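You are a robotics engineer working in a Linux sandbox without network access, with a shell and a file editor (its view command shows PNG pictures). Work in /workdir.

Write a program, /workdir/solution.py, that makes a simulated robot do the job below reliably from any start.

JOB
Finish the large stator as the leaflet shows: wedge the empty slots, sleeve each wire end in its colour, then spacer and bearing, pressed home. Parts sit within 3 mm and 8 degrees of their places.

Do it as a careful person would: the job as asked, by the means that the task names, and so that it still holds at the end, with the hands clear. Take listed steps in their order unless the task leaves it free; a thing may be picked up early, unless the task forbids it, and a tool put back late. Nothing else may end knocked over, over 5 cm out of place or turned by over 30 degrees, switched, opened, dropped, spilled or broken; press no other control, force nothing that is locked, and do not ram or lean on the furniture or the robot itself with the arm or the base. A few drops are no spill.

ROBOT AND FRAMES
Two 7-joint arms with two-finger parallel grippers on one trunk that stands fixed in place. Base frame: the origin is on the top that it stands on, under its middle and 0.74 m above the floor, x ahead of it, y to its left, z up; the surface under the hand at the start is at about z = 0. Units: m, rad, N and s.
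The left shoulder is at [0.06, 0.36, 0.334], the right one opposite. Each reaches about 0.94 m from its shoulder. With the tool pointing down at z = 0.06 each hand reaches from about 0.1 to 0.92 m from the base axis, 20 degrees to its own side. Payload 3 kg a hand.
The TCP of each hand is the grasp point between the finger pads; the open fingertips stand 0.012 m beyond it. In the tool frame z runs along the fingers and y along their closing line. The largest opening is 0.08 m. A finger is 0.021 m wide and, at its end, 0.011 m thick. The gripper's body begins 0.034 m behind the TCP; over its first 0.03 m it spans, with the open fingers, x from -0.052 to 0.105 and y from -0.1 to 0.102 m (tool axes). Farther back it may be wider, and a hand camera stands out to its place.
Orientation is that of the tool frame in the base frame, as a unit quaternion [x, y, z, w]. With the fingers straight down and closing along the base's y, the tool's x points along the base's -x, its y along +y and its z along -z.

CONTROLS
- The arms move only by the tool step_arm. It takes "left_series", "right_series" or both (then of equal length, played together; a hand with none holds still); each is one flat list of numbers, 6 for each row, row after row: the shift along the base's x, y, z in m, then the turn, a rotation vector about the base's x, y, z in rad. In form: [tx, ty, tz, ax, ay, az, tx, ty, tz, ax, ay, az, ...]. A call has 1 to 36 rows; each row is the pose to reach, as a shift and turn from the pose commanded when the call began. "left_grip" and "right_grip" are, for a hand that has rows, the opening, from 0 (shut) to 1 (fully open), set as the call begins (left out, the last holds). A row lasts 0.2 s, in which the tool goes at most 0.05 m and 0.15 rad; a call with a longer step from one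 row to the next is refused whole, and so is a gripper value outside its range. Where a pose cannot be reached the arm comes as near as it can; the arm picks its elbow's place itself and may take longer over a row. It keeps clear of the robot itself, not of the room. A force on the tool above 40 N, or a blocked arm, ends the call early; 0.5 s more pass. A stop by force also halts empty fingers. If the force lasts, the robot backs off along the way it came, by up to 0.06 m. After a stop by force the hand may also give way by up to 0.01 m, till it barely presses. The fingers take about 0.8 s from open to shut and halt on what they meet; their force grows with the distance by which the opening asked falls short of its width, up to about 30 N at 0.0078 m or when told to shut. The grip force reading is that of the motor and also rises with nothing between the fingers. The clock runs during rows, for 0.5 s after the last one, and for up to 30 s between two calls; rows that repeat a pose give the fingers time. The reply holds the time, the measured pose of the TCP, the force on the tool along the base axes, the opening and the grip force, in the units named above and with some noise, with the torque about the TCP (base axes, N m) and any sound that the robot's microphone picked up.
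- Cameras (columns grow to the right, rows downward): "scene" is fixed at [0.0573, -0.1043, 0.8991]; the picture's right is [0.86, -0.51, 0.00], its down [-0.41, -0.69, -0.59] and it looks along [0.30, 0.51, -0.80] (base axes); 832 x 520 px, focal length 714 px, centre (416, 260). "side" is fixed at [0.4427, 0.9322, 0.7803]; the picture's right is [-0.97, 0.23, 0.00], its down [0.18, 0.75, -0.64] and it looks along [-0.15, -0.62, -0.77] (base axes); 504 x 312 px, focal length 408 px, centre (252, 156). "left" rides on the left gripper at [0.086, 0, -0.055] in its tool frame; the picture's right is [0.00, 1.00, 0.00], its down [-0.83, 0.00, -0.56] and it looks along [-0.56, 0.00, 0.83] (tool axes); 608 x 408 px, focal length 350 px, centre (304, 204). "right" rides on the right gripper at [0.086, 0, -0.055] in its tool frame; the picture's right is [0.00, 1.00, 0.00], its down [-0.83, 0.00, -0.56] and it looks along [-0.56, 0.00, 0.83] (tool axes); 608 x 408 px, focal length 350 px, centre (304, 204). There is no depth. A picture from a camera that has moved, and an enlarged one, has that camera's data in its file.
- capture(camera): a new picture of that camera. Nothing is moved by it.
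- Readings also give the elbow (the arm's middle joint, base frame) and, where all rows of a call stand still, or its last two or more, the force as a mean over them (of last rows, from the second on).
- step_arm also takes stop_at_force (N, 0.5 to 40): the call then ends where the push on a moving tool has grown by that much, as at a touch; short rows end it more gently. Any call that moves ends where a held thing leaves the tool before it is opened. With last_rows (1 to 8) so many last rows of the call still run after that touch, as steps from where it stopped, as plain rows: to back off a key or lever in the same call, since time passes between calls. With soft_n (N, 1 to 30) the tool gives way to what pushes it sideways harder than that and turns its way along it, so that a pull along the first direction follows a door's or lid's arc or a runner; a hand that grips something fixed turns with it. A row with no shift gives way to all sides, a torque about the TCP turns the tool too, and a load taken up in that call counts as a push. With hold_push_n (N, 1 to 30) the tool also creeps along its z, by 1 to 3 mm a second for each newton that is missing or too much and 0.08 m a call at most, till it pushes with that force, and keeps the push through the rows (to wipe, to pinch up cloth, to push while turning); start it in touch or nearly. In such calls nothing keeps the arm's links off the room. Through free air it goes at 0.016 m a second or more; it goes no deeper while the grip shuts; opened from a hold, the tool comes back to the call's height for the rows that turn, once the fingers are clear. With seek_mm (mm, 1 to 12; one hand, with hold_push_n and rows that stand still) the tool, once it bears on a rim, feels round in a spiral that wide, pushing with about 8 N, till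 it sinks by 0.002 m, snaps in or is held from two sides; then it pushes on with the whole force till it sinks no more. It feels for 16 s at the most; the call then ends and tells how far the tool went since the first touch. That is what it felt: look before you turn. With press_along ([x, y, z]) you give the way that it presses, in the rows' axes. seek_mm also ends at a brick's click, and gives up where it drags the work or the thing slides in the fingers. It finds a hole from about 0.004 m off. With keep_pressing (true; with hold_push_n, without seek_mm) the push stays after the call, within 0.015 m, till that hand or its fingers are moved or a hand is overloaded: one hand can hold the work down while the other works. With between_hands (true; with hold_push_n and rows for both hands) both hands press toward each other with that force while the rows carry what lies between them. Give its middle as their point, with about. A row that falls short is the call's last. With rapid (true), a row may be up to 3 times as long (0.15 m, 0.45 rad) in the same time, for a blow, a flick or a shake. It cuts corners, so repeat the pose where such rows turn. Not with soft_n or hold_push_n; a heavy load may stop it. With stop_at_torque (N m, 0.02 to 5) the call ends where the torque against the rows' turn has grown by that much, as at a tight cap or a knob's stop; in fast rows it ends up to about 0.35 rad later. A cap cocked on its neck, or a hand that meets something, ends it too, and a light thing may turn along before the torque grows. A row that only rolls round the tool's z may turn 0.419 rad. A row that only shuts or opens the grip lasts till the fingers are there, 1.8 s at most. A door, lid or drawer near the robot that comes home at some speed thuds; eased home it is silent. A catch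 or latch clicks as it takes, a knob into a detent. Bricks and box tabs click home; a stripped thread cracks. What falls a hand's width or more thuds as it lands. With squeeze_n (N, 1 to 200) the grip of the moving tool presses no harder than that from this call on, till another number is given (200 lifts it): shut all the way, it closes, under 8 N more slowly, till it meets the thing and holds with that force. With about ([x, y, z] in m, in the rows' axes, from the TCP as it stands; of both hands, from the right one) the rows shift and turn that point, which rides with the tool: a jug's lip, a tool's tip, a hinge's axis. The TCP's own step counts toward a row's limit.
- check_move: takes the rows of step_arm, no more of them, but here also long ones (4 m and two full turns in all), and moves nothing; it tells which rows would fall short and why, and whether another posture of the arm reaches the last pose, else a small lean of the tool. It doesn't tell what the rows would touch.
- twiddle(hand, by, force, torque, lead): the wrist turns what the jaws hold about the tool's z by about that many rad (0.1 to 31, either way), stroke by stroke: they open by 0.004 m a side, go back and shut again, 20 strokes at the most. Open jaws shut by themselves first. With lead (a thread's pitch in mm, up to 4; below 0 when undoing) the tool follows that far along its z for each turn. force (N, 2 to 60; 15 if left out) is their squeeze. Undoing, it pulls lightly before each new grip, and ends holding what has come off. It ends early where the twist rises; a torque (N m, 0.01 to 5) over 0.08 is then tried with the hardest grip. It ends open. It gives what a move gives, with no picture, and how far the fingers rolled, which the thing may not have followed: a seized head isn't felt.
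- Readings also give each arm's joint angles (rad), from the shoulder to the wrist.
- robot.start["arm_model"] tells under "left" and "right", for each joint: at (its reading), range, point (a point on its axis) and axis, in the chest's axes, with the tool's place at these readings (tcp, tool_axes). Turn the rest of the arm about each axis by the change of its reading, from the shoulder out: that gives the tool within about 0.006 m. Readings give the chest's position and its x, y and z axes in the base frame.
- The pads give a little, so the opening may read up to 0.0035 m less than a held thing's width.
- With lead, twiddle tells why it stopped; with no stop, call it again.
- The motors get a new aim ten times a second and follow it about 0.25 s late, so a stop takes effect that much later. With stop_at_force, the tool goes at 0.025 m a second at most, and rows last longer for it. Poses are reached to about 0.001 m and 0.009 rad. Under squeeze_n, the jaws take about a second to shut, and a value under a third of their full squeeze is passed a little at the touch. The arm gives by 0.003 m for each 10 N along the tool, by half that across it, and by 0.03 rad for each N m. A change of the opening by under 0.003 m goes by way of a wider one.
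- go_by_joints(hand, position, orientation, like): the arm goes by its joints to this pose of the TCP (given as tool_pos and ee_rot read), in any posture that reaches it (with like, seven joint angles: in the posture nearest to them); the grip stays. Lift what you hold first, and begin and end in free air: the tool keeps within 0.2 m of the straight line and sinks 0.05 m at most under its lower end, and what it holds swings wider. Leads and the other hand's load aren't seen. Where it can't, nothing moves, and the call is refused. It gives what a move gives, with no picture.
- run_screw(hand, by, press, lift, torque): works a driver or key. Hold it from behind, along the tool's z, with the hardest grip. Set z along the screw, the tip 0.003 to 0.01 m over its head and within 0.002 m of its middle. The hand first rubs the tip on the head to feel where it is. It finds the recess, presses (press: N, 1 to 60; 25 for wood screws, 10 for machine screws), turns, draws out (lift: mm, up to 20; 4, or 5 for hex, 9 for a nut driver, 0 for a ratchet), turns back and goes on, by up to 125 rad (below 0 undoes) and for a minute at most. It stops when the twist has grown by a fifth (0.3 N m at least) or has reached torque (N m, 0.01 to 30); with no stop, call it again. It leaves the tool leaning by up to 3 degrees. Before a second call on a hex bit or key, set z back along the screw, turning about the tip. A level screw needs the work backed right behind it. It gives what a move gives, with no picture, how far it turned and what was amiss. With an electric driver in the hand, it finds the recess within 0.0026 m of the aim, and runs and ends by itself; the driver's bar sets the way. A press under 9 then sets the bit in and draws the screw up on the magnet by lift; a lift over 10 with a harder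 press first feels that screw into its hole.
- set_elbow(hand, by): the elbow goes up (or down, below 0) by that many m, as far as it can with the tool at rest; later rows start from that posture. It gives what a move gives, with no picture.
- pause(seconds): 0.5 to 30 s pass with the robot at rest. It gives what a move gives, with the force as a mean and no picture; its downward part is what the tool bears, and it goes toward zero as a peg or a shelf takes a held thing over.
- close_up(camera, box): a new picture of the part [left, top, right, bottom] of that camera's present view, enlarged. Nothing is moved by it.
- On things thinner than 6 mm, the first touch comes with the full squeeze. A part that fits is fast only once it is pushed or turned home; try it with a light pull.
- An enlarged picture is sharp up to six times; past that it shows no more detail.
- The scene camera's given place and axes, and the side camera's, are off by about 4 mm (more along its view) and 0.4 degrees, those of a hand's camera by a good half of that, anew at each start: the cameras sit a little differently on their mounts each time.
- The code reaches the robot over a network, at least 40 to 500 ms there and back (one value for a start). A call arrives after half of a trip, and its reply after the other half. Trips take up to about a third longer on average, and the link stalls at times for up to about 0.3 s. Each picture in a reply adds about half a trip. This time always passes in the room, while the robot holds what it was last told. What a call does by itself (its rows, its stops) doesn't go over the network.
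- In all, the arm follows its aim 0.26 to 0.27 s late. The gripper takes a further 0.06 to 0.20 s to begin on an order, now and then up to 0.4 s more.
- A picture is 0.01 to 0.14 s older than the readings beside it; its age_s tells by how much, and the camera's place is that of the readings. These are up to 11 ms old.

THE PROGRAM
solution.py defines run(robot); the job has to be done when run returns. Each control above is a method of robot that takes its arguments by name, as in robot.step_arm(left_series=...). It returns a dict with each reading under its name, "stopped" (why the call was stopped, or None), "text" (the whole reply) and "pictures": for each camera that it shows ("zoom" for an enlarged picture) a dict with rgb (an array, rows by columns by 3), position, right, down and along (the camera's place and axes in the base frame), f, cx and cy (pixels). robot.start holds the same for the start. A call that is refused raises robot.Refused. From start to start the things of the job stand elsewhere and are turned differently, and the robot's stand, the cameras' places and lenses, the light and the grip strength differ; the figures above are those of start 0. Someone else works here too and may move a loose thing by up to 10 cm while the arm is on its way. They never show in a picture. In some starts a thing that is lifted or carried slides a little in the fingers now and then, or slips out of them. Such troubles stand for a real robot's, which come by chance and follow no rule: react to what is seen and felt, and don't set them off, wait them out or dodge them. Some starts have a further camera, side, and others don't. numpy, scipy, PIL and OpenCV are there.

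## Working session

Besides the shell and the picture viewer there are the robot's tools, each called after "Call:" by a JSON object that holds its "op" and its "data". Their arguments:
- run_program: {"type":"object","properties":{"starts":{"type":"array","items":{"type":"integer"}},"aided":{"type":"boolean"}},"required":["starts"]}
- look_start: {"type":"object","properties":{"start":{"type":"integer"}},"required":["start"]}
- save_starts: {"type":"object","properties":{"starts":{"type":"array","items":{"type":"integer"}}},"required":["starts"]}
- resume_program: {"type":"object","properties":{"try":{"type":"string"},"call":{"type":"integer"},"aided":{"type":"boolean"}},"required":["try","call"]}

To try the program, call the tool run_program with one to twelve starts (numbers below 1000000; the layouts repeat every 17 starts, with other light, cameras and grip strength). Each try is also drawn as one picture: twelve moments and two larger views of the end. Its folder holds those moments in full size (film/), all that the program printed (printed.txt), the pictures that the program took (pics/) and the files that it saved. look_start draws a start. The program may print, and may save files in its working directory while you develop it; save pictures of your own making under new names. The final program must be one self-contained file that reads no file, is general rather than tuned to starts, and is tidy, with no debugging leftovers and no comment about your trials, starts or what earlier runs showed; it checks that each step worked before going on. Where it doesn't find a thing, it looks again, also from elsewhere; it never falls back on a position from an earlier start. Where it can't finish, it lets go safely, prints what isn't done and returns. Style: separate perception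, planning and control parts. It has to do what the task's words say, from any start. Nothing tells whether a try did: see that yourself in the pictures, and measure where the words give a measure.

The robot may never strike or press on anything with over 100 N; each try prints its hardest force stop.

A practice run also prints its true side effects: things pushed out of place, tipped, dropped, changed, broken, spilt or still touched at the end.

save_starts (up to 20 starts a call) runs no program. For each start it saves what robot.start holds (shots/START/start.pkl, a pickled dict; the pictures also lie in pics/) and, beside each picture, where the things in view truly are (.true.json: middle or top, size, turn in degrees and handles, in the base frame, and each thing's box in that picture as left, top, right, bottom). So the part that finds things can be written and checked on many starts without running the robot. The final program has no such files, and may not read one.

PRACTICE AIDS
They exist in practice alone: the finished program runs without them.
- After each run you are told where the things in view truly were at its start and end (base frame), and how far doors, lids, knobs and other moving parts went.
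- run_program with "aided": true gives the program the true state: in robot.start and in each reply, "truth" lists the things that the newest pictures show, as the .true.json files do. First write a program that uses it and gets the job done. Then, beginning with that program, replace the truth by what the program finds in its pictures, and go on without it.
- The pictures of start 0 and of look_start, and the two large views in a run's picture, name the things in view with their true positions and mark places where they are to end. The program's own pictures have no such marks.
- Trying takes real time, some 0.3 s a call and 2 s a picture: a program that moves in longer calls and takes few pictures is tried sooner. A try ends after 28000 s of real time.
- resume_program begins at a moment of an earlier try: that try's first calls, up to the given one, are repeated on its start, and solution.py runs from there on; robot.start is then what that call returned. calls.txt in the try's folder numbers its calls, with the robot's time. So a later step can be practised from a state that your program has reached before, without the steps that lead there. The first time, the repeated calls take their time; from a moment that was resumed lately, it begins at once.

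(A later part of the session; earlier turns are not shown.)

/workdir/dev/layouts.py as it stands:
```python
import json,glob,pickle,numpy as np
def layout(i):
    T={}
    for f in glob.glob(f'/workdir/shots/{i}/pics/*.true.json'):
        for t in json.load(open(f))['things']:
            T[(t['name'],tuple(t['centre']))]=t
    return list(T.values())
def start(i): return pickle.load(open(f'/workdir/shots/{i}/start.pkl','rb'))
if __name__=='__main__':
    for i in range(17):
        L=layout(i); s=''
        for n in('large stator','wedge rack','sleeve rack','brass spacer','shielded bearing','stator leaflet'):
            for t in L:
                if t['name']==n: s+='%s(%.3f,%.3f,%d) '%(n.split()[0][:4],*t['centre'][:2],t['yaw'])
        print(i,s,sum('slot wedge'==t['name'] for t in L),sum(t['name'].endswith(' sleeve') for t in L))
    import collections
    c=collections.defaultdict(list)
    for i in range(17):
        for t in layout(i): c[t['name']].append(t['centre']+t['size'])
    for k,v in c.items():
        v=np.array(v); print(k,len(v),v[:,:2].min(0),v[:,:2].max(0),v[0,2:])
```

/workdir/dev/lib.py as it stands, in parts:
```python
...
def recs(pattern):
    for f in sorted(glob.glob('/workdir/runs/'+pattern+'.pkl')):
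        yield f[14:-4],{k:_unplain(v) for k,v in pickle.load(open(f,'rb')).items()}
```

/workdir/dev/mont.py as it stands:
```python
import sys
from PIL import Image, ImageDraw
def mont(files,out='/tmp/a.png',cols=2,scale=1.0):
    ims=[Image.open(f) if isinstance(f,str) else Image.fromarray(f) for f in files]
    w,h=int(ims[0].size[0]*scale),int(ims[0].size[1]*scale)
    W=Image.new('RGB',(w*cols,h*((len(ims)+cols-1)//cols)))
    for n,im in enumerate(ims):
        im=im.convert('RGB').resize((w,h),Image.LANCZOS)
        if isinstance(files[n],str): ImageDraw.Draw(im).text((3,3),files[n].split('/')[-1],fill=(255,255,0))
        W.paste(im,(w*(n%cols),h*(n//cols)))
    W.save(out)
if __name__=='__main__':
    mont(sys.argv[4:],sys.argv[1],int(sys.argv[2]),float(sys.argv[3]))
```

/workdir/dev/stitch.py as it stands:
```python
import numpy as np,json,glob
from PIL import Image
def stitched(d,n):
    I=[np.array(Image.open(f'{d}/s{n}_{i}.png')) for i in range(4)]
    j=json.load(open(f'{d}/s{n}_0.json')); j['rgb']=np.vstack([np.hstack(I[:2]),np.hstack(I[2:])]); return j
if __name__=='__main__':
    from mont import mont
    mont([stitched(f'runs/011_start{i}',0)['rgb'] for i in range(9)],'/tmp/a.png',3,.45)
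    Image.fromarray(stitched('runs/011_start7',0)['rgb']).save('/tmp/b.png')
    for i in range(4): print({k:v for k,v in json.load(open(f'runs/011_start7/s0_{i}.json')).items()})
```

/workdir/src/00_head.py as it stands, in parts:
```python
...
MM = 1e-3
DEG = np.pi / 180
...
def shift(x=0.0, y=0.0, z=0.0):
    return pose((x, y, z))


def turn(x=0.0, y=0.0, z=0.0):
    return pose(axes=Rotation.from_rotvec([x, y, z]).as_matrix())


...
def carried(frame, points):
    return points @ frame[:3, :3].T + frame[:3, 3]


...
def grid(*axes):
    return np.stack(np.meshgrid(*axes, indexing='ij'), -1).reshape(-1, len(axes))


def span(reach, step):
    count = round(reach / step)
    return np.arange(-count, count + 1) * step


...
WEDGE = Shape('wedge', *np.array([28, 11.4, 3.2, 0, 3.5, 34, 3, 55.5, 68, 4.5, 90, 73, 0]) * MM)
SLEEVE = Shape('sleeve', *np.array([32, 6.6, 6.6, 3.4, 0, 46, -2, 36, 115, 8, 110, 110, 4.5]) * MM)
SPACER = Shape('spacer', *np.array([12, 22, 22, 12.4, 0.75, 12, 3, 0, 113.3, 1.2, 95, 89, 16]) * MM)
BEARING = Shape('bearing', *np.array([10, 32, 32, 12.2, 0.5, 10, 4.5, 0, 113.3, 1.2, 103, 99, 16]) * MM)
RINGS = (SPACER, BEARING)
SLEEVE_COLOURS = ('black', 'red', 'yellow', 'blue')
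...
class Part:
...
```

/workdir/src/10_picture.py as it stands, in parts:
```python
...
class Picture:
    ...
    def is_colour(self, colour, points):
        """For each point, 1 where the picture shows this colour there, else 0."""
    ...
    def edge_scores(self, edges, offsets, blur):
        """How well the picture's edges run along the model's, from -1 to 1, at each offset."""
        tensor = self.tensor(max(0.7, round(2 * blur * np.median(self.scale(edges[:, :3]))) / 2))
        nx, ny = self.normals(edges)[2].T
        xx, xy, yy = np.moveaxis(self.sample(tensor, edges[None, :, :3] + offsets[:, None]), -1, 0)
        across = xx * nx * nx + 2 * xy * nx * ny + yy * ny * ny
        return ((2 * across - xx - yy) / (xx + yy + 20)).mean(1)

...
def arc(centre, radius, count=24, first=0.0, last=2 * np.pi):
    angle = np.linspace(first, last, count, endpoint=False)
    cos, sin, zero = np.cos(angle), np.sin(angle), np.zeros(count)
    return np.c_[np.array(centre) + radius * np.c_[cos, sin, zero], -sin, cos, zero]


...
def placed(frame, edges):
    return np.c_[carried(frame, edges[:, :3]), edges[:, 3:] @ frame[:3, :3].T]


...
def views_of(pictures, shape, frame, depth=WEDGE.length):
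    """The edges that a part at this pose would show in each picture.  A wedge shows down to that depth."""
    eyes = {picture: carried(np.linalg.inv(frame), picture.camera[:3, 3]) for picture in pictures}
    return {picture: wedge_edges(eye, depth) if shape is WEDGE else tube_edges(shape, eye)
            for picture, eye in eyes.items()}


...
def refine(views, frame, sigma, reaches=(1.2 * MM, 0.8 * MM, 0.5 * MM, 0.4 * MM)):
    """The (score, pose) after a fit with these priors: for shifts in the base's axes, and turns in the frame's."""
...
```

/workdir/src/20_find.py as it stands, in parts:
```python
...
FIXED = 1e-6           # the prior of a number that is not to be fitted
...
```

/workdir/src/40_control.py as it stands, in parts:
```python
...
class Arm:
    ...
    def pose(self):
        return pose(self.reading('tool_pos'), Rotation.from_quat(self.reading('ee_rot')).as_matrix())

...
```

View /workdir/runs/040_start4/film.png

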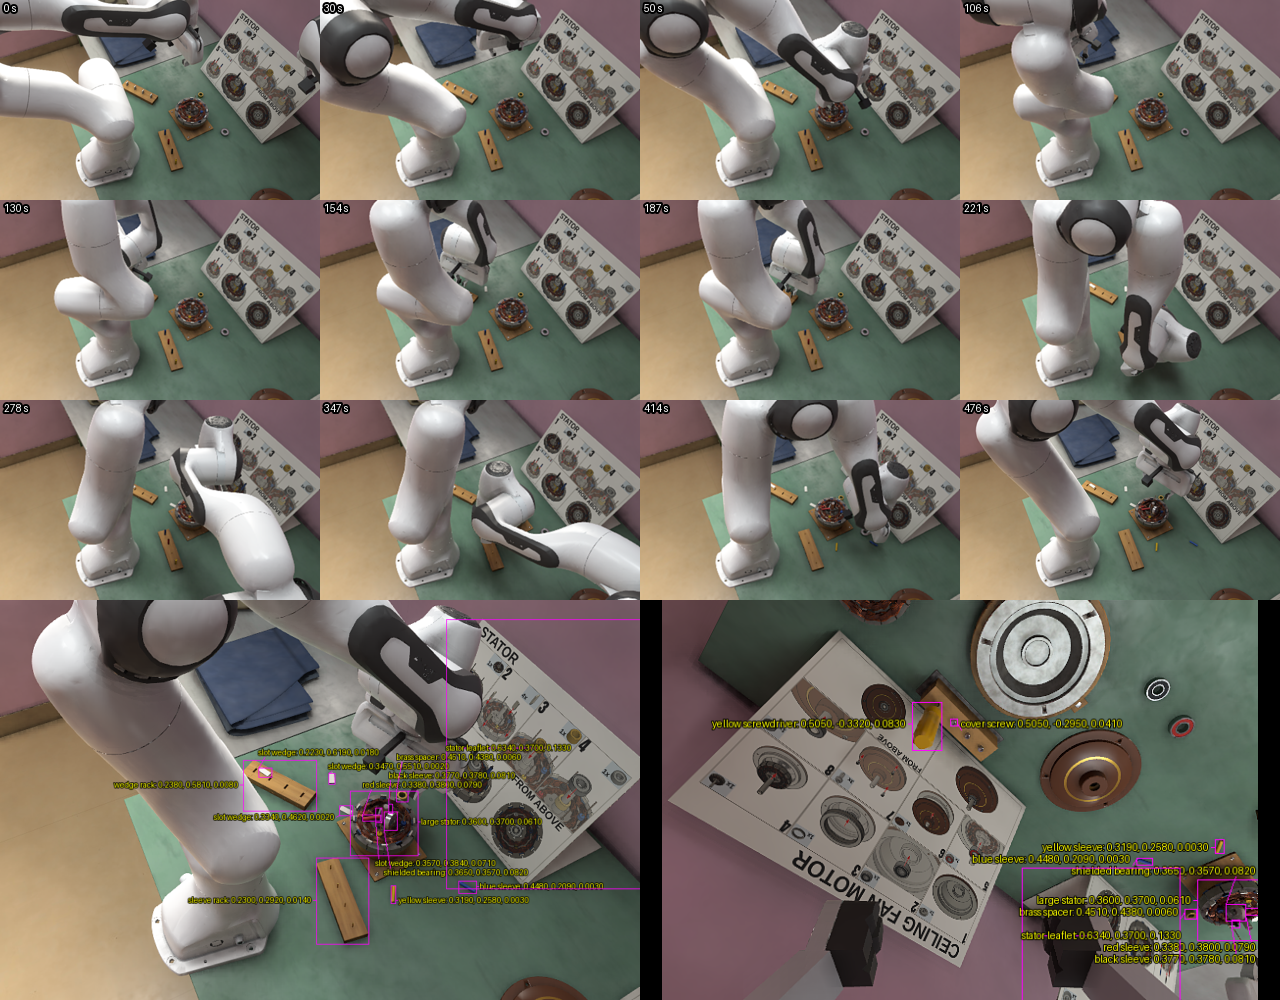

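```bash
cd /workdir
cat > dev/fallen.py <<'E'
exec(open('/workdir/dev/lib.py').read())
KIND={'slot wedge':(WEDGE,'white'),'brass spacer':(SPACER,'brass'),'shielded bearing':(BEARING,'steel'),**{c+' sleeve':(SLEEVE,c) for c in SLEEVE_COLOURS}}
def fallen(run):
    """per start: name, first scene, overviews, stator pictures, truths"""
    for d in sorted(glob.glob('/workdir/runs/'+run+'_start*')):
        s=d.split('/')[-1]; F=[r for _,r in recs(s+'/r*_fallen')]; O=[r for _,r in recs(s+'/r*_onstator')]; S=[r for _,r in recs(s+'/r*_survey')]
        T={}
        for r in F+O:
            for t in r['truth']:
                if t['name'] in KIND: T[(t['name'],tuple(np.round(t['centre'],2)))]=t
        yield s,F[0]['scene'],[r['picture'] for r in F],O[0]['pictures'],list(T.values())
E
cat > dev/t_find.py <<'E'
exec(open('/workdir/dev/fallen.py').read())
from scipy.ndimage import uniform_filter
def attitudes(shape):
    turns=[turn(z=yaw)@turn(y=lean) for lean in np.arange(0,91,15)*DEG
           for yaw in np.linspace(0,2*np.pi,max(round(24*np.sin(lean)),1),endpoint=False)[:12 if lean>80*DEG else None]]
    return [frame@turn(z=roll) for frame in turns for roll in (np.arange(0,180,30)*DEG if shape is WEDGE else [0])]
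def body(shape):
    if shape in RINGS: return arc((0,0,0),(shape.width+shape.bore)/4,8)[:,:3]
    return grid([0.0],[-3*MM,3*MM] if shape is WEDGE else [0.0],span(0.36*shape.length,0.18*shape.length))
def find_loose(pictures,shape,colour,centre,reach,keep=lambda p:1,verbose=False):
    step=1.5*MM
    axes=[c+span(r+shape.length/2+shape.width/2,step) for c,r in zip(centre,reach)]
    points=grid(*axes); size=[len(a) for a in axes]
    votes=np.mean([p.is_colour(colour,points.reshape(size+[3])).ravel() for p in pictures],0)*keep(points)
    near=uniform_filter(votes.reshape(size),round(shape.width/step)).ravel()*(np.abs(points-centre)<=reach).all(1)
    places=np.argsort(-near)[:min(20000,(near>0.1).sum())]
    if not len(places): return []
    trials=[]
    for att in attitudes(shape):
        cells=np.round(carried(att,body(shape))/step).astype(int)@[size[1]*size[2],size[2],1]
        fill=votes[places[:,None]+cells].mean(1)
        top=np.argsort(-fill)[:1500 if shape in RINGS else 200]
        first=points[places[top[0]]]
        frame=shift(*first)@att@shift(z=shape.length/2)
        sc=np.mean([p.edge_scores(placed(frame,e),points[places[top]]-first,1.0*MM) for p,e in views_of(pictures,shape,frame).items()],0)*fill[top]
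        k=sc.argmax(); trials.append((sc[k],shift(*points[places[top[k]]])@att))
    trials.sort(key=lambda t:-t[0]); fits=[]
    for s,middle in trials[:8]:
        for flip in (0,np.pi)[:1+(shape is WEDGE)]:
            frame=middle@turn(y=flip)@shift(z=shape.length/2)
            for reaches in ((2.5,2,1.5),(1.2,.8,.6,.4)):
                score,frame=refine(views_of(pictures,shape,frame),frame,[2*MM]*3+[10*DEG,10*DEG,15*DEG if shape is WEDGE else FIXED],np.array(reaches)*MM)
            part=Part(shape,colour,frame); share=np.mean([p.is_colour(colour,carried(part.middle,body(shape))).mean() for p in pictures])
            fits.append((score*share,part,score,share,s))
    return sorted(fits,key=lambda f:-f[0])
if __name__=='__main__':
  ims=[]
  for s,scene,over,pics,T in fallen('040'):
    st=scene.stator
    for t in T:
        c=np.array(t['centre']); shape,colour=KIND[t['name']]; r=np.hypot(*(c-st[:3,3])[:2])
        if c[2]<.062 or (shape is SLEEVE and abs(c[2]-.094)<.002): continue
        t0=time.time(); P=pics+over[:1]
        fits=find_loose(P,shape,colour,st[:3,3]+[0,0,.09],np.array([.064,.064,.026]))
        f=fits[0]; err=np.linalg.norm(f[1].middle[:3,3]-c)*1e3
        print(s[4:],t['name'],'r%.0f z%.0f tilt %d'%(r*1e3,c[2]*1e3,t['tilt']),'| err %.1f tilt %.0f'%(err,np.arccos(f[1].pose[2,2])/DEG),np.round([f[0],*f[2:]],2),'good:',[(k,round(g[0],2)) for k,g in enumerate(fits) if np.linalg.norm(g[1].middle[:3,3]-c)<.0025][:2],'%.0fs'%(time.time()-t0),flush=True)
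E
python3 dev/t_find.py
```

```text
start1 yellow sleeve r40 z90 tilt 0 | err 0.7 tilt 1 [0.55 0.55 1.   0.32] good: [(0, 0.55)] 4s
start1 slot wedge r21 z73 tilt 62 | err 41.3 tilt 66 [0.48 0.5  0.97 0.46] good: [] 11s
start10 black sleeve r61 z81 tilt 0 | err 0.4 tilt 1 [0.71 0.71 1.   0.27] good: [(0, 0.71), (1, 0.67)] 3s
start10 slot wedge r35 z76 tilt 90 | err 0.6 tilt 92 [0.73 0.76 0.97 0.61] good: [(0, 0.73), (1, 0.73)] 10s
start10 shielded bearing r2 z113 tilt 30 | err 0.7 tilt 30 [0.63 0.75 0.83 0.43] good: [(0, 0.63), (1, 0.63)] 8s
start13 brass spacer r17 z81 tilt 131 | err 44.1 tilt 22 [0.33 0.5  0.67 0.5 ] good: [] 7s
start13 shielded bearing r31 z81 tilt 172 | err 1.6 tilt 11 [0.77 0.8  0.96 0.76] good: [(0, 0.77), (1, 0.77)] 7s
start14 yellow sleeve r53 z81 tilt 0 | err 0.9 tilt 2 [0.73 0.73 1.   0.44] good: [(0, 0.73), (1, 0.73)] 3s
start14 slot wedge r58 z79 tilt 0 | err 0.6 tilt 0 [0.75 0.77 0.97 0.43] good: [(0, 0.75), (1, 0.74)] 9s
start2 slot wedge r20 z79 tilt 0 | err 75.3 tilt 34 [0.5  0.52 0.97 0.45] good: [] 9s
start2 shielded bearing r30 z79 tilt 0 | err 0.6 tilt 2 [0.83 0.83 1.   0.72] good: [(0, 0.83), (1, 0.79)] 6s
start3 red sleeve r23 z77 tilt 125 | err 0.6 tilt 56 [0.48 0.51 0.93 0.26] good: [(0, 0.48), (1, 0.44)] 3s
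start3 blue sleeve r17 z78 tilt 89 | err 0.8 tilt 89 [0.42 0.52 0.8  0.2 ] good: [(0, 0.42), (1, 0.41)] 3s
start3 black sleeve r17 z73 tilt 71 | err 23.3 tilt 73 [0.21 0.27 0.8  0.19] good: [] 2s
start4 red sleeve r24 z79 tilt 84 | err 0.7 tilt 95 [0.51 0.55 0.93 0.42] good: [(0, 0.51), (1, 0.51)] 2s
start4 black sleeve r19 z81 tilt 0 | err 13.7 tilt 50 [0.27 0.37 0.73 0.21] good: [] 3s
start4 slot wedge r14 z71 tilt 90 | err 71.0 tilt 93 [0.49 0.51 0.97 0.42] good: [] 10s
start4 shielded bearing r14 z82 tilt 79 | err 45.7 tilt 79 [0.3  0.32 0.92 0.26] good: [] 8s
start6 red sleeve r42 z77 tilt 90 | err 0.7 tilt 90 [0.65 0.65 1.   0.41] good: [(0, 0.65), (1, 0.64)] 3s
start8 brass spacer r39 z80 tilt 0 | err 0.3 tilt 1 [0.2  0.52 0.38 0.19] good: [(0, 0.2), (1, 0.19)] 7s
```

```bash
cd /workdir && ls && wc -l src/*.py && cat dev/b.sh && cp -r src old/src_039
```

```text
__pycache__
dev
old
pics
runs
shots
solution.py
src
start0
   216 src/00_head.py
   250 src/10_picture.py
   169 src/20_find.py
   174 src/25_measure.py
   551 src/30_plan.py
   156 src/40_control.py
   374 src/50_job.py
    94 src/90_debug.py
  1984 total
#!/bin/bash
# dev/b.sh [python lines appended]
cd /workdir; cat src/*.py > solution.py; for a in "$@"; do echo "$a" >> solution.py; done; python3 -m py_compile solution.py && echo built
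```

```bash
cd /workdir && cat src/00_head.py src/10_picture.py
```

```text
"""Finish the large stator: wedges, then sleeves, then spacer and bearing.

Perception finds the things by colour from above and measures them by their
edges from close by.  Planning picks hand, grasp and arm posture for each part.
Control moves the arms, and the job at the end ties the three together.

Units are m, rad and N.  A pose is a 4 x 4 matrix in the base frame.
"""
from collections import Counter
from dataclasses import dataclass, field, replace
from itertools import permutations

import cv2
import numpy as np
from scipy.optimize import least_squares
from scipy.sparse.csgraph import dijkstra
from scipy.spatial.distance import cdist
from scipy.spatial.transform import Rotation

MM = 1e-3
DEG = np.pi / 180
HANDS = ('left', 'right')


class Setback(Exception):
    """A step did not work; the message tells what was seen or felt."""


class Slip(Setback):
    """The held part has left the fingers."""


# ==========================================================================
# Geometry and the things of the job
# ==========================================================================

def pose(place=(0, 0, 0), axes=np.eye(3)):
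    result = np.eye(4)
    result[:3, :3], result[:3, 3] = axes, place
    return result


def shift(x=0.0, y=0.0, z=0.0):
    return pose((x, y, z))


def turn(x=0.0, y=0.0, z=0.0):
    return pose(axes=Rotation.from_rotvec([x, y, z]).as_matrix())


def nudge(step):
    """The pose for a shift and a rotation vector, six numbers in all."""
    return shift(*step[:3]) @ turn(*step[3:6])


def rotation_between(old, new):
    return Rotation.from_matrix(new[..., :3, :3] @ np.swapaxes(old[..., :3, :3], -1, -2)).as_rotvec()


def carried(frame, points):
    return points @ frame[:3, :3].T + frame[:3, 3]


def yawed(frame, yaw):
    """The frame turned about the upright through its origin."""
    return pose(frame[:3, 3], turn(z=yaw)[:3, :3] @ frame[:3, :3])


def squared(frame, direction):
    """The frame turned about its origin so that the nearest of its axes lies along the direction."""
    cosines = direction @ frame[:3, :3]
    nearest = np.abs(cosines).argmax()
    correction = Rotation.align_vectors([direction], [frame[:3, nearest] * np.sign(cosines[nearest])])[0]
    return pose(frame[:3, 3], correction.as_matrix() @ frame[:3, :3])


def grid(*axes):
    return np.stack(np.meshgrid(*axes, indexing='ij'), -1).reshape(-1, len(axes))


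def span(reach, step):
    count = round(reach / step)
    return np.arange(-count, count + 1) * step


@dataclass(frozen=True)
class Shape:
    """A kind of part.  Its frame lies in its top face, with z up and y along its width."""
    name: str
    length: float
    width: float
    thickness: float
    bore: float
    bevel: float       # of its rims, or the length of a wedge's point
    stored: float      # height of its top where it waits
    hold: float        # the TCP grips it this far above its top
    radius: float      # of its seat, from the stator's axis
    entry: float       # height at which its foot meets the seat
    caught: float      # with its foot this far in, the seat guides it
    release: float     # height of its top when it is let go
    home: float        # height of its top when it is home
    straddle: float    # opening of the fingertips that press it home


WEDGE = Shape('wedge', *np.array([28, 11.4, 3.2, 0, 3.5, 34, 3, 55.5, 68, 4.5, 90, 73, 0]) * MM)
SLEEVE = Shape('sleeve', *np.array([32, 6.6, 6.6, 3.4, 0, 46, -2, 36, 115, 8, 110, 110, 4.5]) * MM)
SPACER = Shape('spacer', *np.array([12, 22, 22, 12.4, 0.75, 12, 3, 0, 113.3, 1.2, 95, 89, 16]) * MM)
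BEARING = Shape('bearing', *np.array([10, 32, 32, 12.2, 0.5, 10, 4.5, 0, 113.3, 1.2, 103, 99, 16]) * MM)
RINGS = (SPACER, BEARING)
SLEEVE_COLOURS = ('black', 'red', 'yellow', 'blue')

STATOR_RADIUS, RIM_TOP, WINDING_TOP, COLLAR_TOP = np.array([62.5, 65, 74, 77.5]) * MM
SLOT_ANGLES = np.arange(12) * 30 * DEG
WIRE_ANGLES = (45 + 90 * np.arange(4)) * DEG
NEST_DEPTH, NEST_WIDTH, NEST_TOP = np.array([114, 148, 6.5]) * MM
RACK_LENGTH, RACK_WIDTH, RACK_TOP, PEG_TOP = np.array([160, 44, 16, 28]) * MM
RACK_STATIONS = np.array([-60, -20, 20, 60]) * MM
LEAFLET_WIDTH, LEAFLET_HEIGHT, LEAFLET_LEAN, LEAFLET_DEPTH = 0.42, 0.265, 0.138, 0.193


def sides_of(shape):
    """The ways in which a part can lie: its turn about its length, and its height and width then."""
    on_edge = [(turn(z=np.pi / 2), shape.width, shape.thickness)]
    return [(turn(), shape.thickness, shape.width)] + on_edge * (shape is WEDGE)


def box_round(frame, shape, margin=0.0):
    """The corners of a box round a part at this pose."""
    x, y = shape.thickness / 2 + margin, shape.width / 2 + margin
    return carried(frame, grid([-x, x], [-y, y], [-shape.length - margin, margin]))


def box_distance(u, v, half_u, half_v):
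    return np.maximum(np.abs(u) - half_u, np.abs(v) - half_v)


def gap(one, other):
    """The level distance between two poses."""
    return np.linalg.norm(one[:2, 3] - other[:2, 3])


@dataclass(eq=False)
class Part:
    shape: Shape
    colour: str
    pose: np.ndarray
    leaning: bool = False      # it rests on something else than the ground, and its pose is not sure

    @property
    def upright(self):
        return abs(self.pose[2, 2]) > 0.7

    @property
    def on_edge(self):
        return self.shape is WEDGE and abs(self.pose[2, 1]) > 0.7

    @property
    def plain(self):
        """How far down a wedge is plain to see: the foot of one that stands is in the rack or in the shade."""
        return WEDGE.stored - RACK_TOP if self.upright else WEDGE.length

    @property
    def middle(self):
        return self.pose @ shift(z=-self.shape.length / 2)

    @property
    def levelled(self):
        """Its pose once it has settled on the nearest of its sides."""
        return squared(self.middle, np.array([0, 0, 1])) @ shift(z=self.shape.length / 2)


@dataclass(eq=False)
class Seat:
    """A place on the stator that wants a part.  It is 'empty', or the part is 'on' it, or 'home'."""
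    shape: Shape
    colour: str
    angle: float
    state: str = 'empty'

    def pose(self, stator, top):
        return stator @ turn(z=self.angle) @ shift(self.shape.radius, 0, top)

    def __str__(self):
        if self.shape is WEDGE:
            return f'wedge at {self.angle / DEG:.0f} degrees'
        return f'{self.colour} {self.shape.name}'


@dataclass
class Scene:
    """What is known of the table.  The frames of stator, leaflet and racks lie in its top."""
    stator: np.ndarray = None
    leaflet: np.ndarray = None
    racks: list = field(default_factory=list)
    parts: list = field(default_factory=list)
    seats: list = field(default_factory=list)
    spots: list = field(default_factory=list)

    def ground(self, points):
        """The height of the table, nest, rack or stator under these points."""
        x, y, _ = np.moveaxis(carried(np.linalg.inv(self.stator), points), -1, 0)
        height = NEST_TOP * (box_distance(x, y, NEST_DEPTH / 2, NEST_WIDTH / 2) < 0)
        for rack in self.racks:
            u, v, _ = np.moveaxis(carried(np.linalg.inv(rack), points), -1, 0)
            height = np.where(box_distance(u, v, RACK_LENGTH / 2, RACK_WIDTH / 2) < 0, RACK_TOP, height)
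        return np.where(np.hypot(x, y) < STATOR_RADIUS, WINDING_TOP, height)

    def laid_down(self, part, frame):
        """The part as it comes to rest when it is let go at this pose.  A wedge on its edge is tipped over along its x."""
        part = Part(part.shape, part.colour, frame)
        if part.on_edge:
            part.pose = frame @ shift(WEDGE.width / 2 + WEDGE.thickness / 2) @ turn(z=np.pi / 2)
        drop = box_round(part.levelled, part.shape)[:, 2].min() - self.ground(part.middle[:3, 3])
        return replace(part, pose=shift(z=-drop) @ part.levelled)


# ==========================================================================
# Perception: pictures, colours and edges
# ==========================================================================

# Limits of log(red / green) and log(blue / green) in white light.
TINTS = {
    'table': ((-0.40, -0.36), (-0.07, -0.02)),
    'wood': ((0.10, -0.72), (0.46, -0.26)),
    'copper': ((0.42, -0.70), (0.95, -0.08)),
    'brass': ((-0.15, -1.80), (0.36, -0.36)),
    'steel': ((-0.08, -0.16), (0.20, 0.14)),
    'white': ((-0.08, -0.27), (0.22, 0.14)),
    'black': ((-0.15, -0.32), (0.30, 0.20)),
    'red': ((0.72, -0.90), (4.00, 0.40)),
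    'yellow': ((-0.05, -4.00), (0.50, -0.76)),
    'blue': ((-3.00, 0.24), (0.16, 3.00)),
}
TABLE_TINT = np.array([-0.18, -0.19])
GLARE = 225


def camera_pose(data):
    axes = np.array([data['right'], data['down'], data['along']]).T
    return pose(data['position'], Rotation.from_matrix(axes).as_matrix())


def tint_of(rgb):
    level = np.log(np.maximum(rgb, 0) + 4)
    return level[..., [0, 2]] - level[..., [1]]


class Picture:
    """A picture with its camera.  The mount corrects the camera's given pose."""

    def __init__(self, data, mount=np.eye(4), cast=np.zeros(2)):
        self.rgb = cv2.GaussianBlur(np.asarray(data['rgb'], np.float32), (0, 0), 0.8)
        self.given = camera_pose(data)
        self.camera = self.given @ mount
        self.focal = data['f']
        self.centre = np.array([data['cx'], data['cy']]) - 0.5
        self.cast = cast
        self.brightness = np.median(self.rgb[::8, ::8].max(-1))
        self.tensors = {}

    def project(self, points):
        local = (points - self.camera[:3, 3]) @ self.camera[:3, :3]
        return self.centre + self.focal * local[..., :2] / np.maximum(local[..., 2:], MM)

    def scale(self, points):
        """Pixels per metre at these points."""
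        return self.focal / np.maximum((points - self.camera[:3, 3]) @ self.camera[:3, 2], MM)

    def shows(self, points, border=2):
        pixels = self.project(points)
        return ((pixels >= border) & (pixels < np.array(self.rgb.shape[1::-1]) - border)).all(-1)

    def sample(self, image, points):
        pixels = np.atleast_2d(self.project(points)).astype(np.float32)
        pixels = pixels.reshape(-1, *pixels.shape[-2:])
        values = cv2.remap(image, pixels[..., 0], pixels[..., 1], cv2.INTER_LINEAR)
        return values.reshape(points.shape[:-1] + image.shape[2:])

    def balance(self):
        """Take the colour cast from the green table, which fills most of an overview."""
        tint = tint_of(self.rgb[::4, ::4]).reshape(-1, 2)
        green = (tint < [-0.03, 0.03]).all(1)
        self.cast = np.median(tint[green if green.any() else ~green], 0) - TABLE_TINT

    def is_colour(self, colour, points):
        """For each point, 1 where the picture shows this colour there, else 0."""
        rgb = self.sample(self.rgb, points)
        tint, (low, high) = tint_of(rgb) - self.cast, TINTS[colour]
        found = ((tint > low) & (tint < high)).all(-1)
        if colour == 'black':
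            level = rgb.max(-1) / self.brightness
            found = (found & (level < 0.72)) | ((level < 0.3) & (np.abs(tint) < 0.4).all(-1))
        if colour in ('white', 'steel'):
            found = (found & (rgb.max(-1) > 0.5 * self.brightness)) | (rgb.min(-1) > GLARE)
        if colour == 'brass':
            found |= rgb[..., :2].min(-1) > 0.8 * GLARE
        return (found & self.shows(points)).astype(np.float32)

    def normals(self, edges):
        pixels = self.project(edges[:, :3])
        along = self.project(edges[:, :3] + 0.1 * MM * edges[:, 3:]) - pixels
        along /= np.linalg.norm(along, axis=1, keepdims=True) + 1e-12
        return pixels, along, along[:, ::-1] * [-1, 1]

    def tensor(self, blur):
        """The products of the picture's gradients, blurred over that many pixels."""
        if blur not in self.tensors:
            gx, gy = cv2.Sobel(self.rgb, -1, 1, 0) / 8, cv2.Sobel(self.rgb, -1, 0, 1) / 8
            products = np.dstack([(gx * gx).sum(2), (gx * gy).sum(2), (gy * gy).sum(2)])
            self.tensors[blur] = cv2.GaussianBlur(products, (0, 0), blur)
        return self.tensors[blur]

    def edge_scores(self, edges, offsets, blur):
        """How well the picture's edges run along the model's, from -1 to 1, at each offset."""
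        tensor = self.tensor(max(0.7, round(2 * blur * np.median(self.scale(edges[:, :3]))) / 2))
        nx, ny = self.normals(edges)[2].T
        xx, xy, yy = np.moveaxis(self.sample(tensor, edges[None, :, :3] + offsets[:, None]), -1, 0)
        across = xx * nx * nx + 2 * xy * nx * ny + yy * ny * ny
        return ((2 * across - xx - yy) / (xx + yy + 20)).mean(1)

    def find_edges(self, edges, reach):
        """The strongest edge across each model edge: which were found, their pixels and normals."""
        pixels, along, across = self.normals(edges)
        radius = np.ceil(np.clip(reach * np.median(self.scale(edges[:, :3])), 2, 60))
        steps, profile = span(radius + 1, 0.5), 0
        for aside in (-1.5, 0, 1.5):
            at = (pixels[:, None] + steps[:, None] * across[:, None] + aside * along[:, None]).astype(np.float32)
            profile = profile + cv2.remap(self.rgb, at[..., 0], at[..., 1], cv2.INTER_CUBIC) / 3
        slope = np.linalg.norm(profile[:, 2:] - profile[:, :-2], axis=2)
        peak = slope.argmax(1)
        inner = np.clip(peak, 1, slope.shape[1] - 2)
        before, top, after = (slope[np.arange(len(peak)), inner + k] for k in (-1, 0, 1))
        offset = steps[inner + 1] + 0.25 * (before - after) / np.minimum(before - 2 * top + after, -1e-6)
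        found = self.shows(edges[:, :3], radius + 3) & (peak == inner) & (top > 4)
        return found, (pixels + offset[:, None] * across)[found], across[found]


# Edge models are rows of a point and the edge's direction there.

def line(start, end, count=6):
    start, end = np.array(start, float), np.array(end, float)
    points = start + np.linspace(0.15, 0.85, count)[:, None] * (end - start)
    return np.c_[points, np.tile((end - start) / np.linalg.norm(end - start), (count, 1))]


def arc(centre, radius, count=24, first=0.0, last=2 * np.pi):
    angle = np.linspace(first, last, count, endpoint=False)
    cos, sin, zero = np.cos(angle), np.sin(angle), np.zeros(count)
    return np.c_[np.array(centre) + radius * np.c_[cos, sin, zero], -sin, cos, zero]


def rectangle(x, half_x, half_y, z):
    return np.vstack([line((x + s * half_x, -half_y, z), (x + s * half_x, half_y, z)) for s in (-1, 1)]
                     + [line((x - half_x, s * half_y, z), (x + half_x, s * half_y, z), 3) for s in (-1, 1)])


def placed(frame, edges):
    return np.c_[carried(frame, edges[:, :3]), edges[:, 3:] @ frame[:3, :3].T]


def stator_edges():
    """The rim, the wedges that it comes with, the liners of the other slots, and the collars."""
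    rim = arc((0, 0, RIM_TOP), STATOR_RADIUS, 8, 5 * DEG, 28 * DEG)
    wedge = rectangle(WEDGE.radius, 1.62 * MM, 5.8 * MM, WEDGE.home)
    slit = [line((58.5 * MM, y, RIM_TOP), (62 * MM, y, RIM_TOP), 3) for y in (-1.46 * MM, 1.46 * MM)]
    liner = np.vstack([rectangle(52.1 * MM, 1.5 * MM, 6.17 * MM, WEDGE.entry)] + slit)
    collar = arc((SLEEVE.radius, 0, COLLAR_TOP), 4.97 * MM)
    return np.vstack([placed(turn(z=a), np.vstack([rim, wedge if k % 3 else liner]))
                      for k, a in enumerate(SLOT_ANGLES)] + [placed(turn(z=a), collar) for a in WIRE_ANGLES])


def wedge_edges(eye, depth):
    """The outline of a wedge as seen from the eye (in its frame).  Where it is sunk in, its top counts too."""
    x, y = WEDGE.thickness / 2, WEDGE.width / 2
    corners = grid([-x, x], [-y, y], [0, -min(depth, WEDGE.length - WEDGE.bevel)])
    if depth == WEDGE.length:
        corners = np.vstack([corners, grid([-0.65 * MM, 0.65 * MM], [-4.2 * MM, 4.2 * MM], [-depth])])
    sight = (corners - eye) @ np.linalg.svd([corners.mean(0) - eye])[2].T
    flat = np.float32(sight[:, 1:] / sight[:, :1] * np.linalg.norm(eye))
    hull = cv2.convexHull(flat, returnPoints=False).ravel()
    sides = [(a, b) for a, b in zip(hull, np.roll(hull, 1)) if depth == WEDGE.length or corners[a, 2] != corners[b, 2]]
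    edges = [line(corners[a], corners[b], int(np.clip(np.linalg.norm(flat[a] - flat[b]) / MM, 2, 12))) for a, b in sides]
    return np.vstack(edges if depth == WEDGE.length else edges + [rectangle(0, x, y, 0)])


def tube_edges(shape, eye):
    """The edges of a sleeve or ring that show from the eye (in its frame)."""
    outer, inner, bevel = shape.width / 2, shape.bore / 2, shape.bevel
    off_axis, near = np.linalg.norm(eye[:2]), np.arctan2(eye[1], eye[0])
    aside = np.arccos(outer / max(off_axis, 1.01 * outer))
    front, back = (near - aside, near + aside), (near + aside, near - aside + 2 * np.pi)
    inset = bevel * (eye[2] < off_axis)      # seen from low down, the flat faces hide the bevels
    edges = [arc((0, 0, -bevel), outer, 18, *front), arc((0, 0, bevel - inset - shape.length), outer - inset, 14, *front)]
    if eye[2] > 0:
        edges += [arc((0, 0, inset - bevel), outer - inset, 18, *back),
                  arc((0, 0, inset - bevel), inner + inset, 12, *front), arc((0, 0, -bevel), inner, 12, *back)]
    count = int(np.clip(shape.length / outer * 3, 4, 16))
    flanks = [(outer * np.cos(angle), outer * np.sin(angle)) for angle in front]
    return np.vstack(edges + [line((*flank, -bevel), (*flank, bevel - shape.length), count) for flank in flanks])


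def edge_score(picture, edges):
    return picture.edge_scores(edges, np.zeros((1, 3)), 0.15 * MM)[0]


def fit_edges(pictures, model, sigma, reaches, first=0.0):
    """The numbers, with a prior of that sigma about zero, that lay model(numbers, picture) on the edges."""
    sigma = np.asarray(sigma)
    numbers = np.zeros(len(sigma)) + first
    for reach in reaches:
        targets = [picture.find_edges(model(numbers, picture), reach) for picture in pictures]

        def gaps(trial):
            result = []
            for picture, (found, pixels, across) in zip(pictures, targets):
                points = model(trial, picture)[found, :3]
                result.append(((picture.project(points) - pixels) * across).sum(1) / picture.scale(points))
            return np.concatenate(result)

        gap = gaps(numbers)
        slopes = np.array([(gaps(numbers + 1e-5 * unit) - gap) / 1e-5 for unit in np.eye(len(sigma))]).T
        step = np.zeros(len(sigma))
        for _ in range(8):
            left = gap + slopes @ step
            weight = 1 / (1 + (left / max(reach / 5, 0.08 * MM)) ** 2) / (0.2 * MM) ** 2
            step -= np.linalg.solve(slopes.T @ (slopes * weight[:, None]) + np.diag(sigma ** -2),
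                                    slopes.T @ (weight * left) + (numbers + step) / sigma ** 2)
        numbers = numbers + step
    return numbers


# Views map pictures to the edges, in a thing's own frame, that each should show of it.

def views_of(pictures, shape, frame, depth=WEDGE.length):
    """The edges that a part at this pose would show in each picture.  A wedge shows down to that depth."""
    eyes = {picture: carried(np.linalg.inv(frame), picture.camera[:3, 3]) for picture in pictures}
    return {picture: wedge_edges(eye, depth) if shape is WEDGE else tube_edges(shape, eye)
            for picture, eye in eyes.items()}


def best(candidates):
    """Of (score, thing) pairs, the one with the highest score."""
    return max(candidates, key=lambda candidate: candidate[0])


def search_shifts(views, frame, offsets, blur):
    """The best (score, pose) among these shifts of the frame."""
    scores = np.mean([picture.edge_scores(placed(frame, edges), offsets, blur) for picture, edges in views.items()], 0)
    return scores.max(), shift(*offsets[scores.argmax()]) @ frame


def search_level(views, frame, reach, step, yaws=(0.0,)):
    """The best (score, pose) among level shifts and turns of the frame."""
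    offsets = grid(span(reach, step), span(reach, step), [0.0])
    return best(search_shifts(views, yawed(frame, yaw), offsets, 0.4 * step) for yaw in yaws)


def refine(views, frame, sigma, reaches=(1.2 * MM, 0.8 * MM, 0.5 * MM, 0.4 * MM)):
    """The (score, pose) after a fit with these priors: for shifts in the base's axes, and turns in the frame's."""
    def moved(numbers):
        return shift(*numbers[:3]) @ frame @ turn(*numbers[3:])

    fitted = moved(fit_edges(list(views), lambda numbers, picture: placed(moved(numbers), views[picture]), sigma, reaches))
    return np.mean([edge_score(picture, placed(fitted, edges)) for picture, edges in views.items()]), fitted
```

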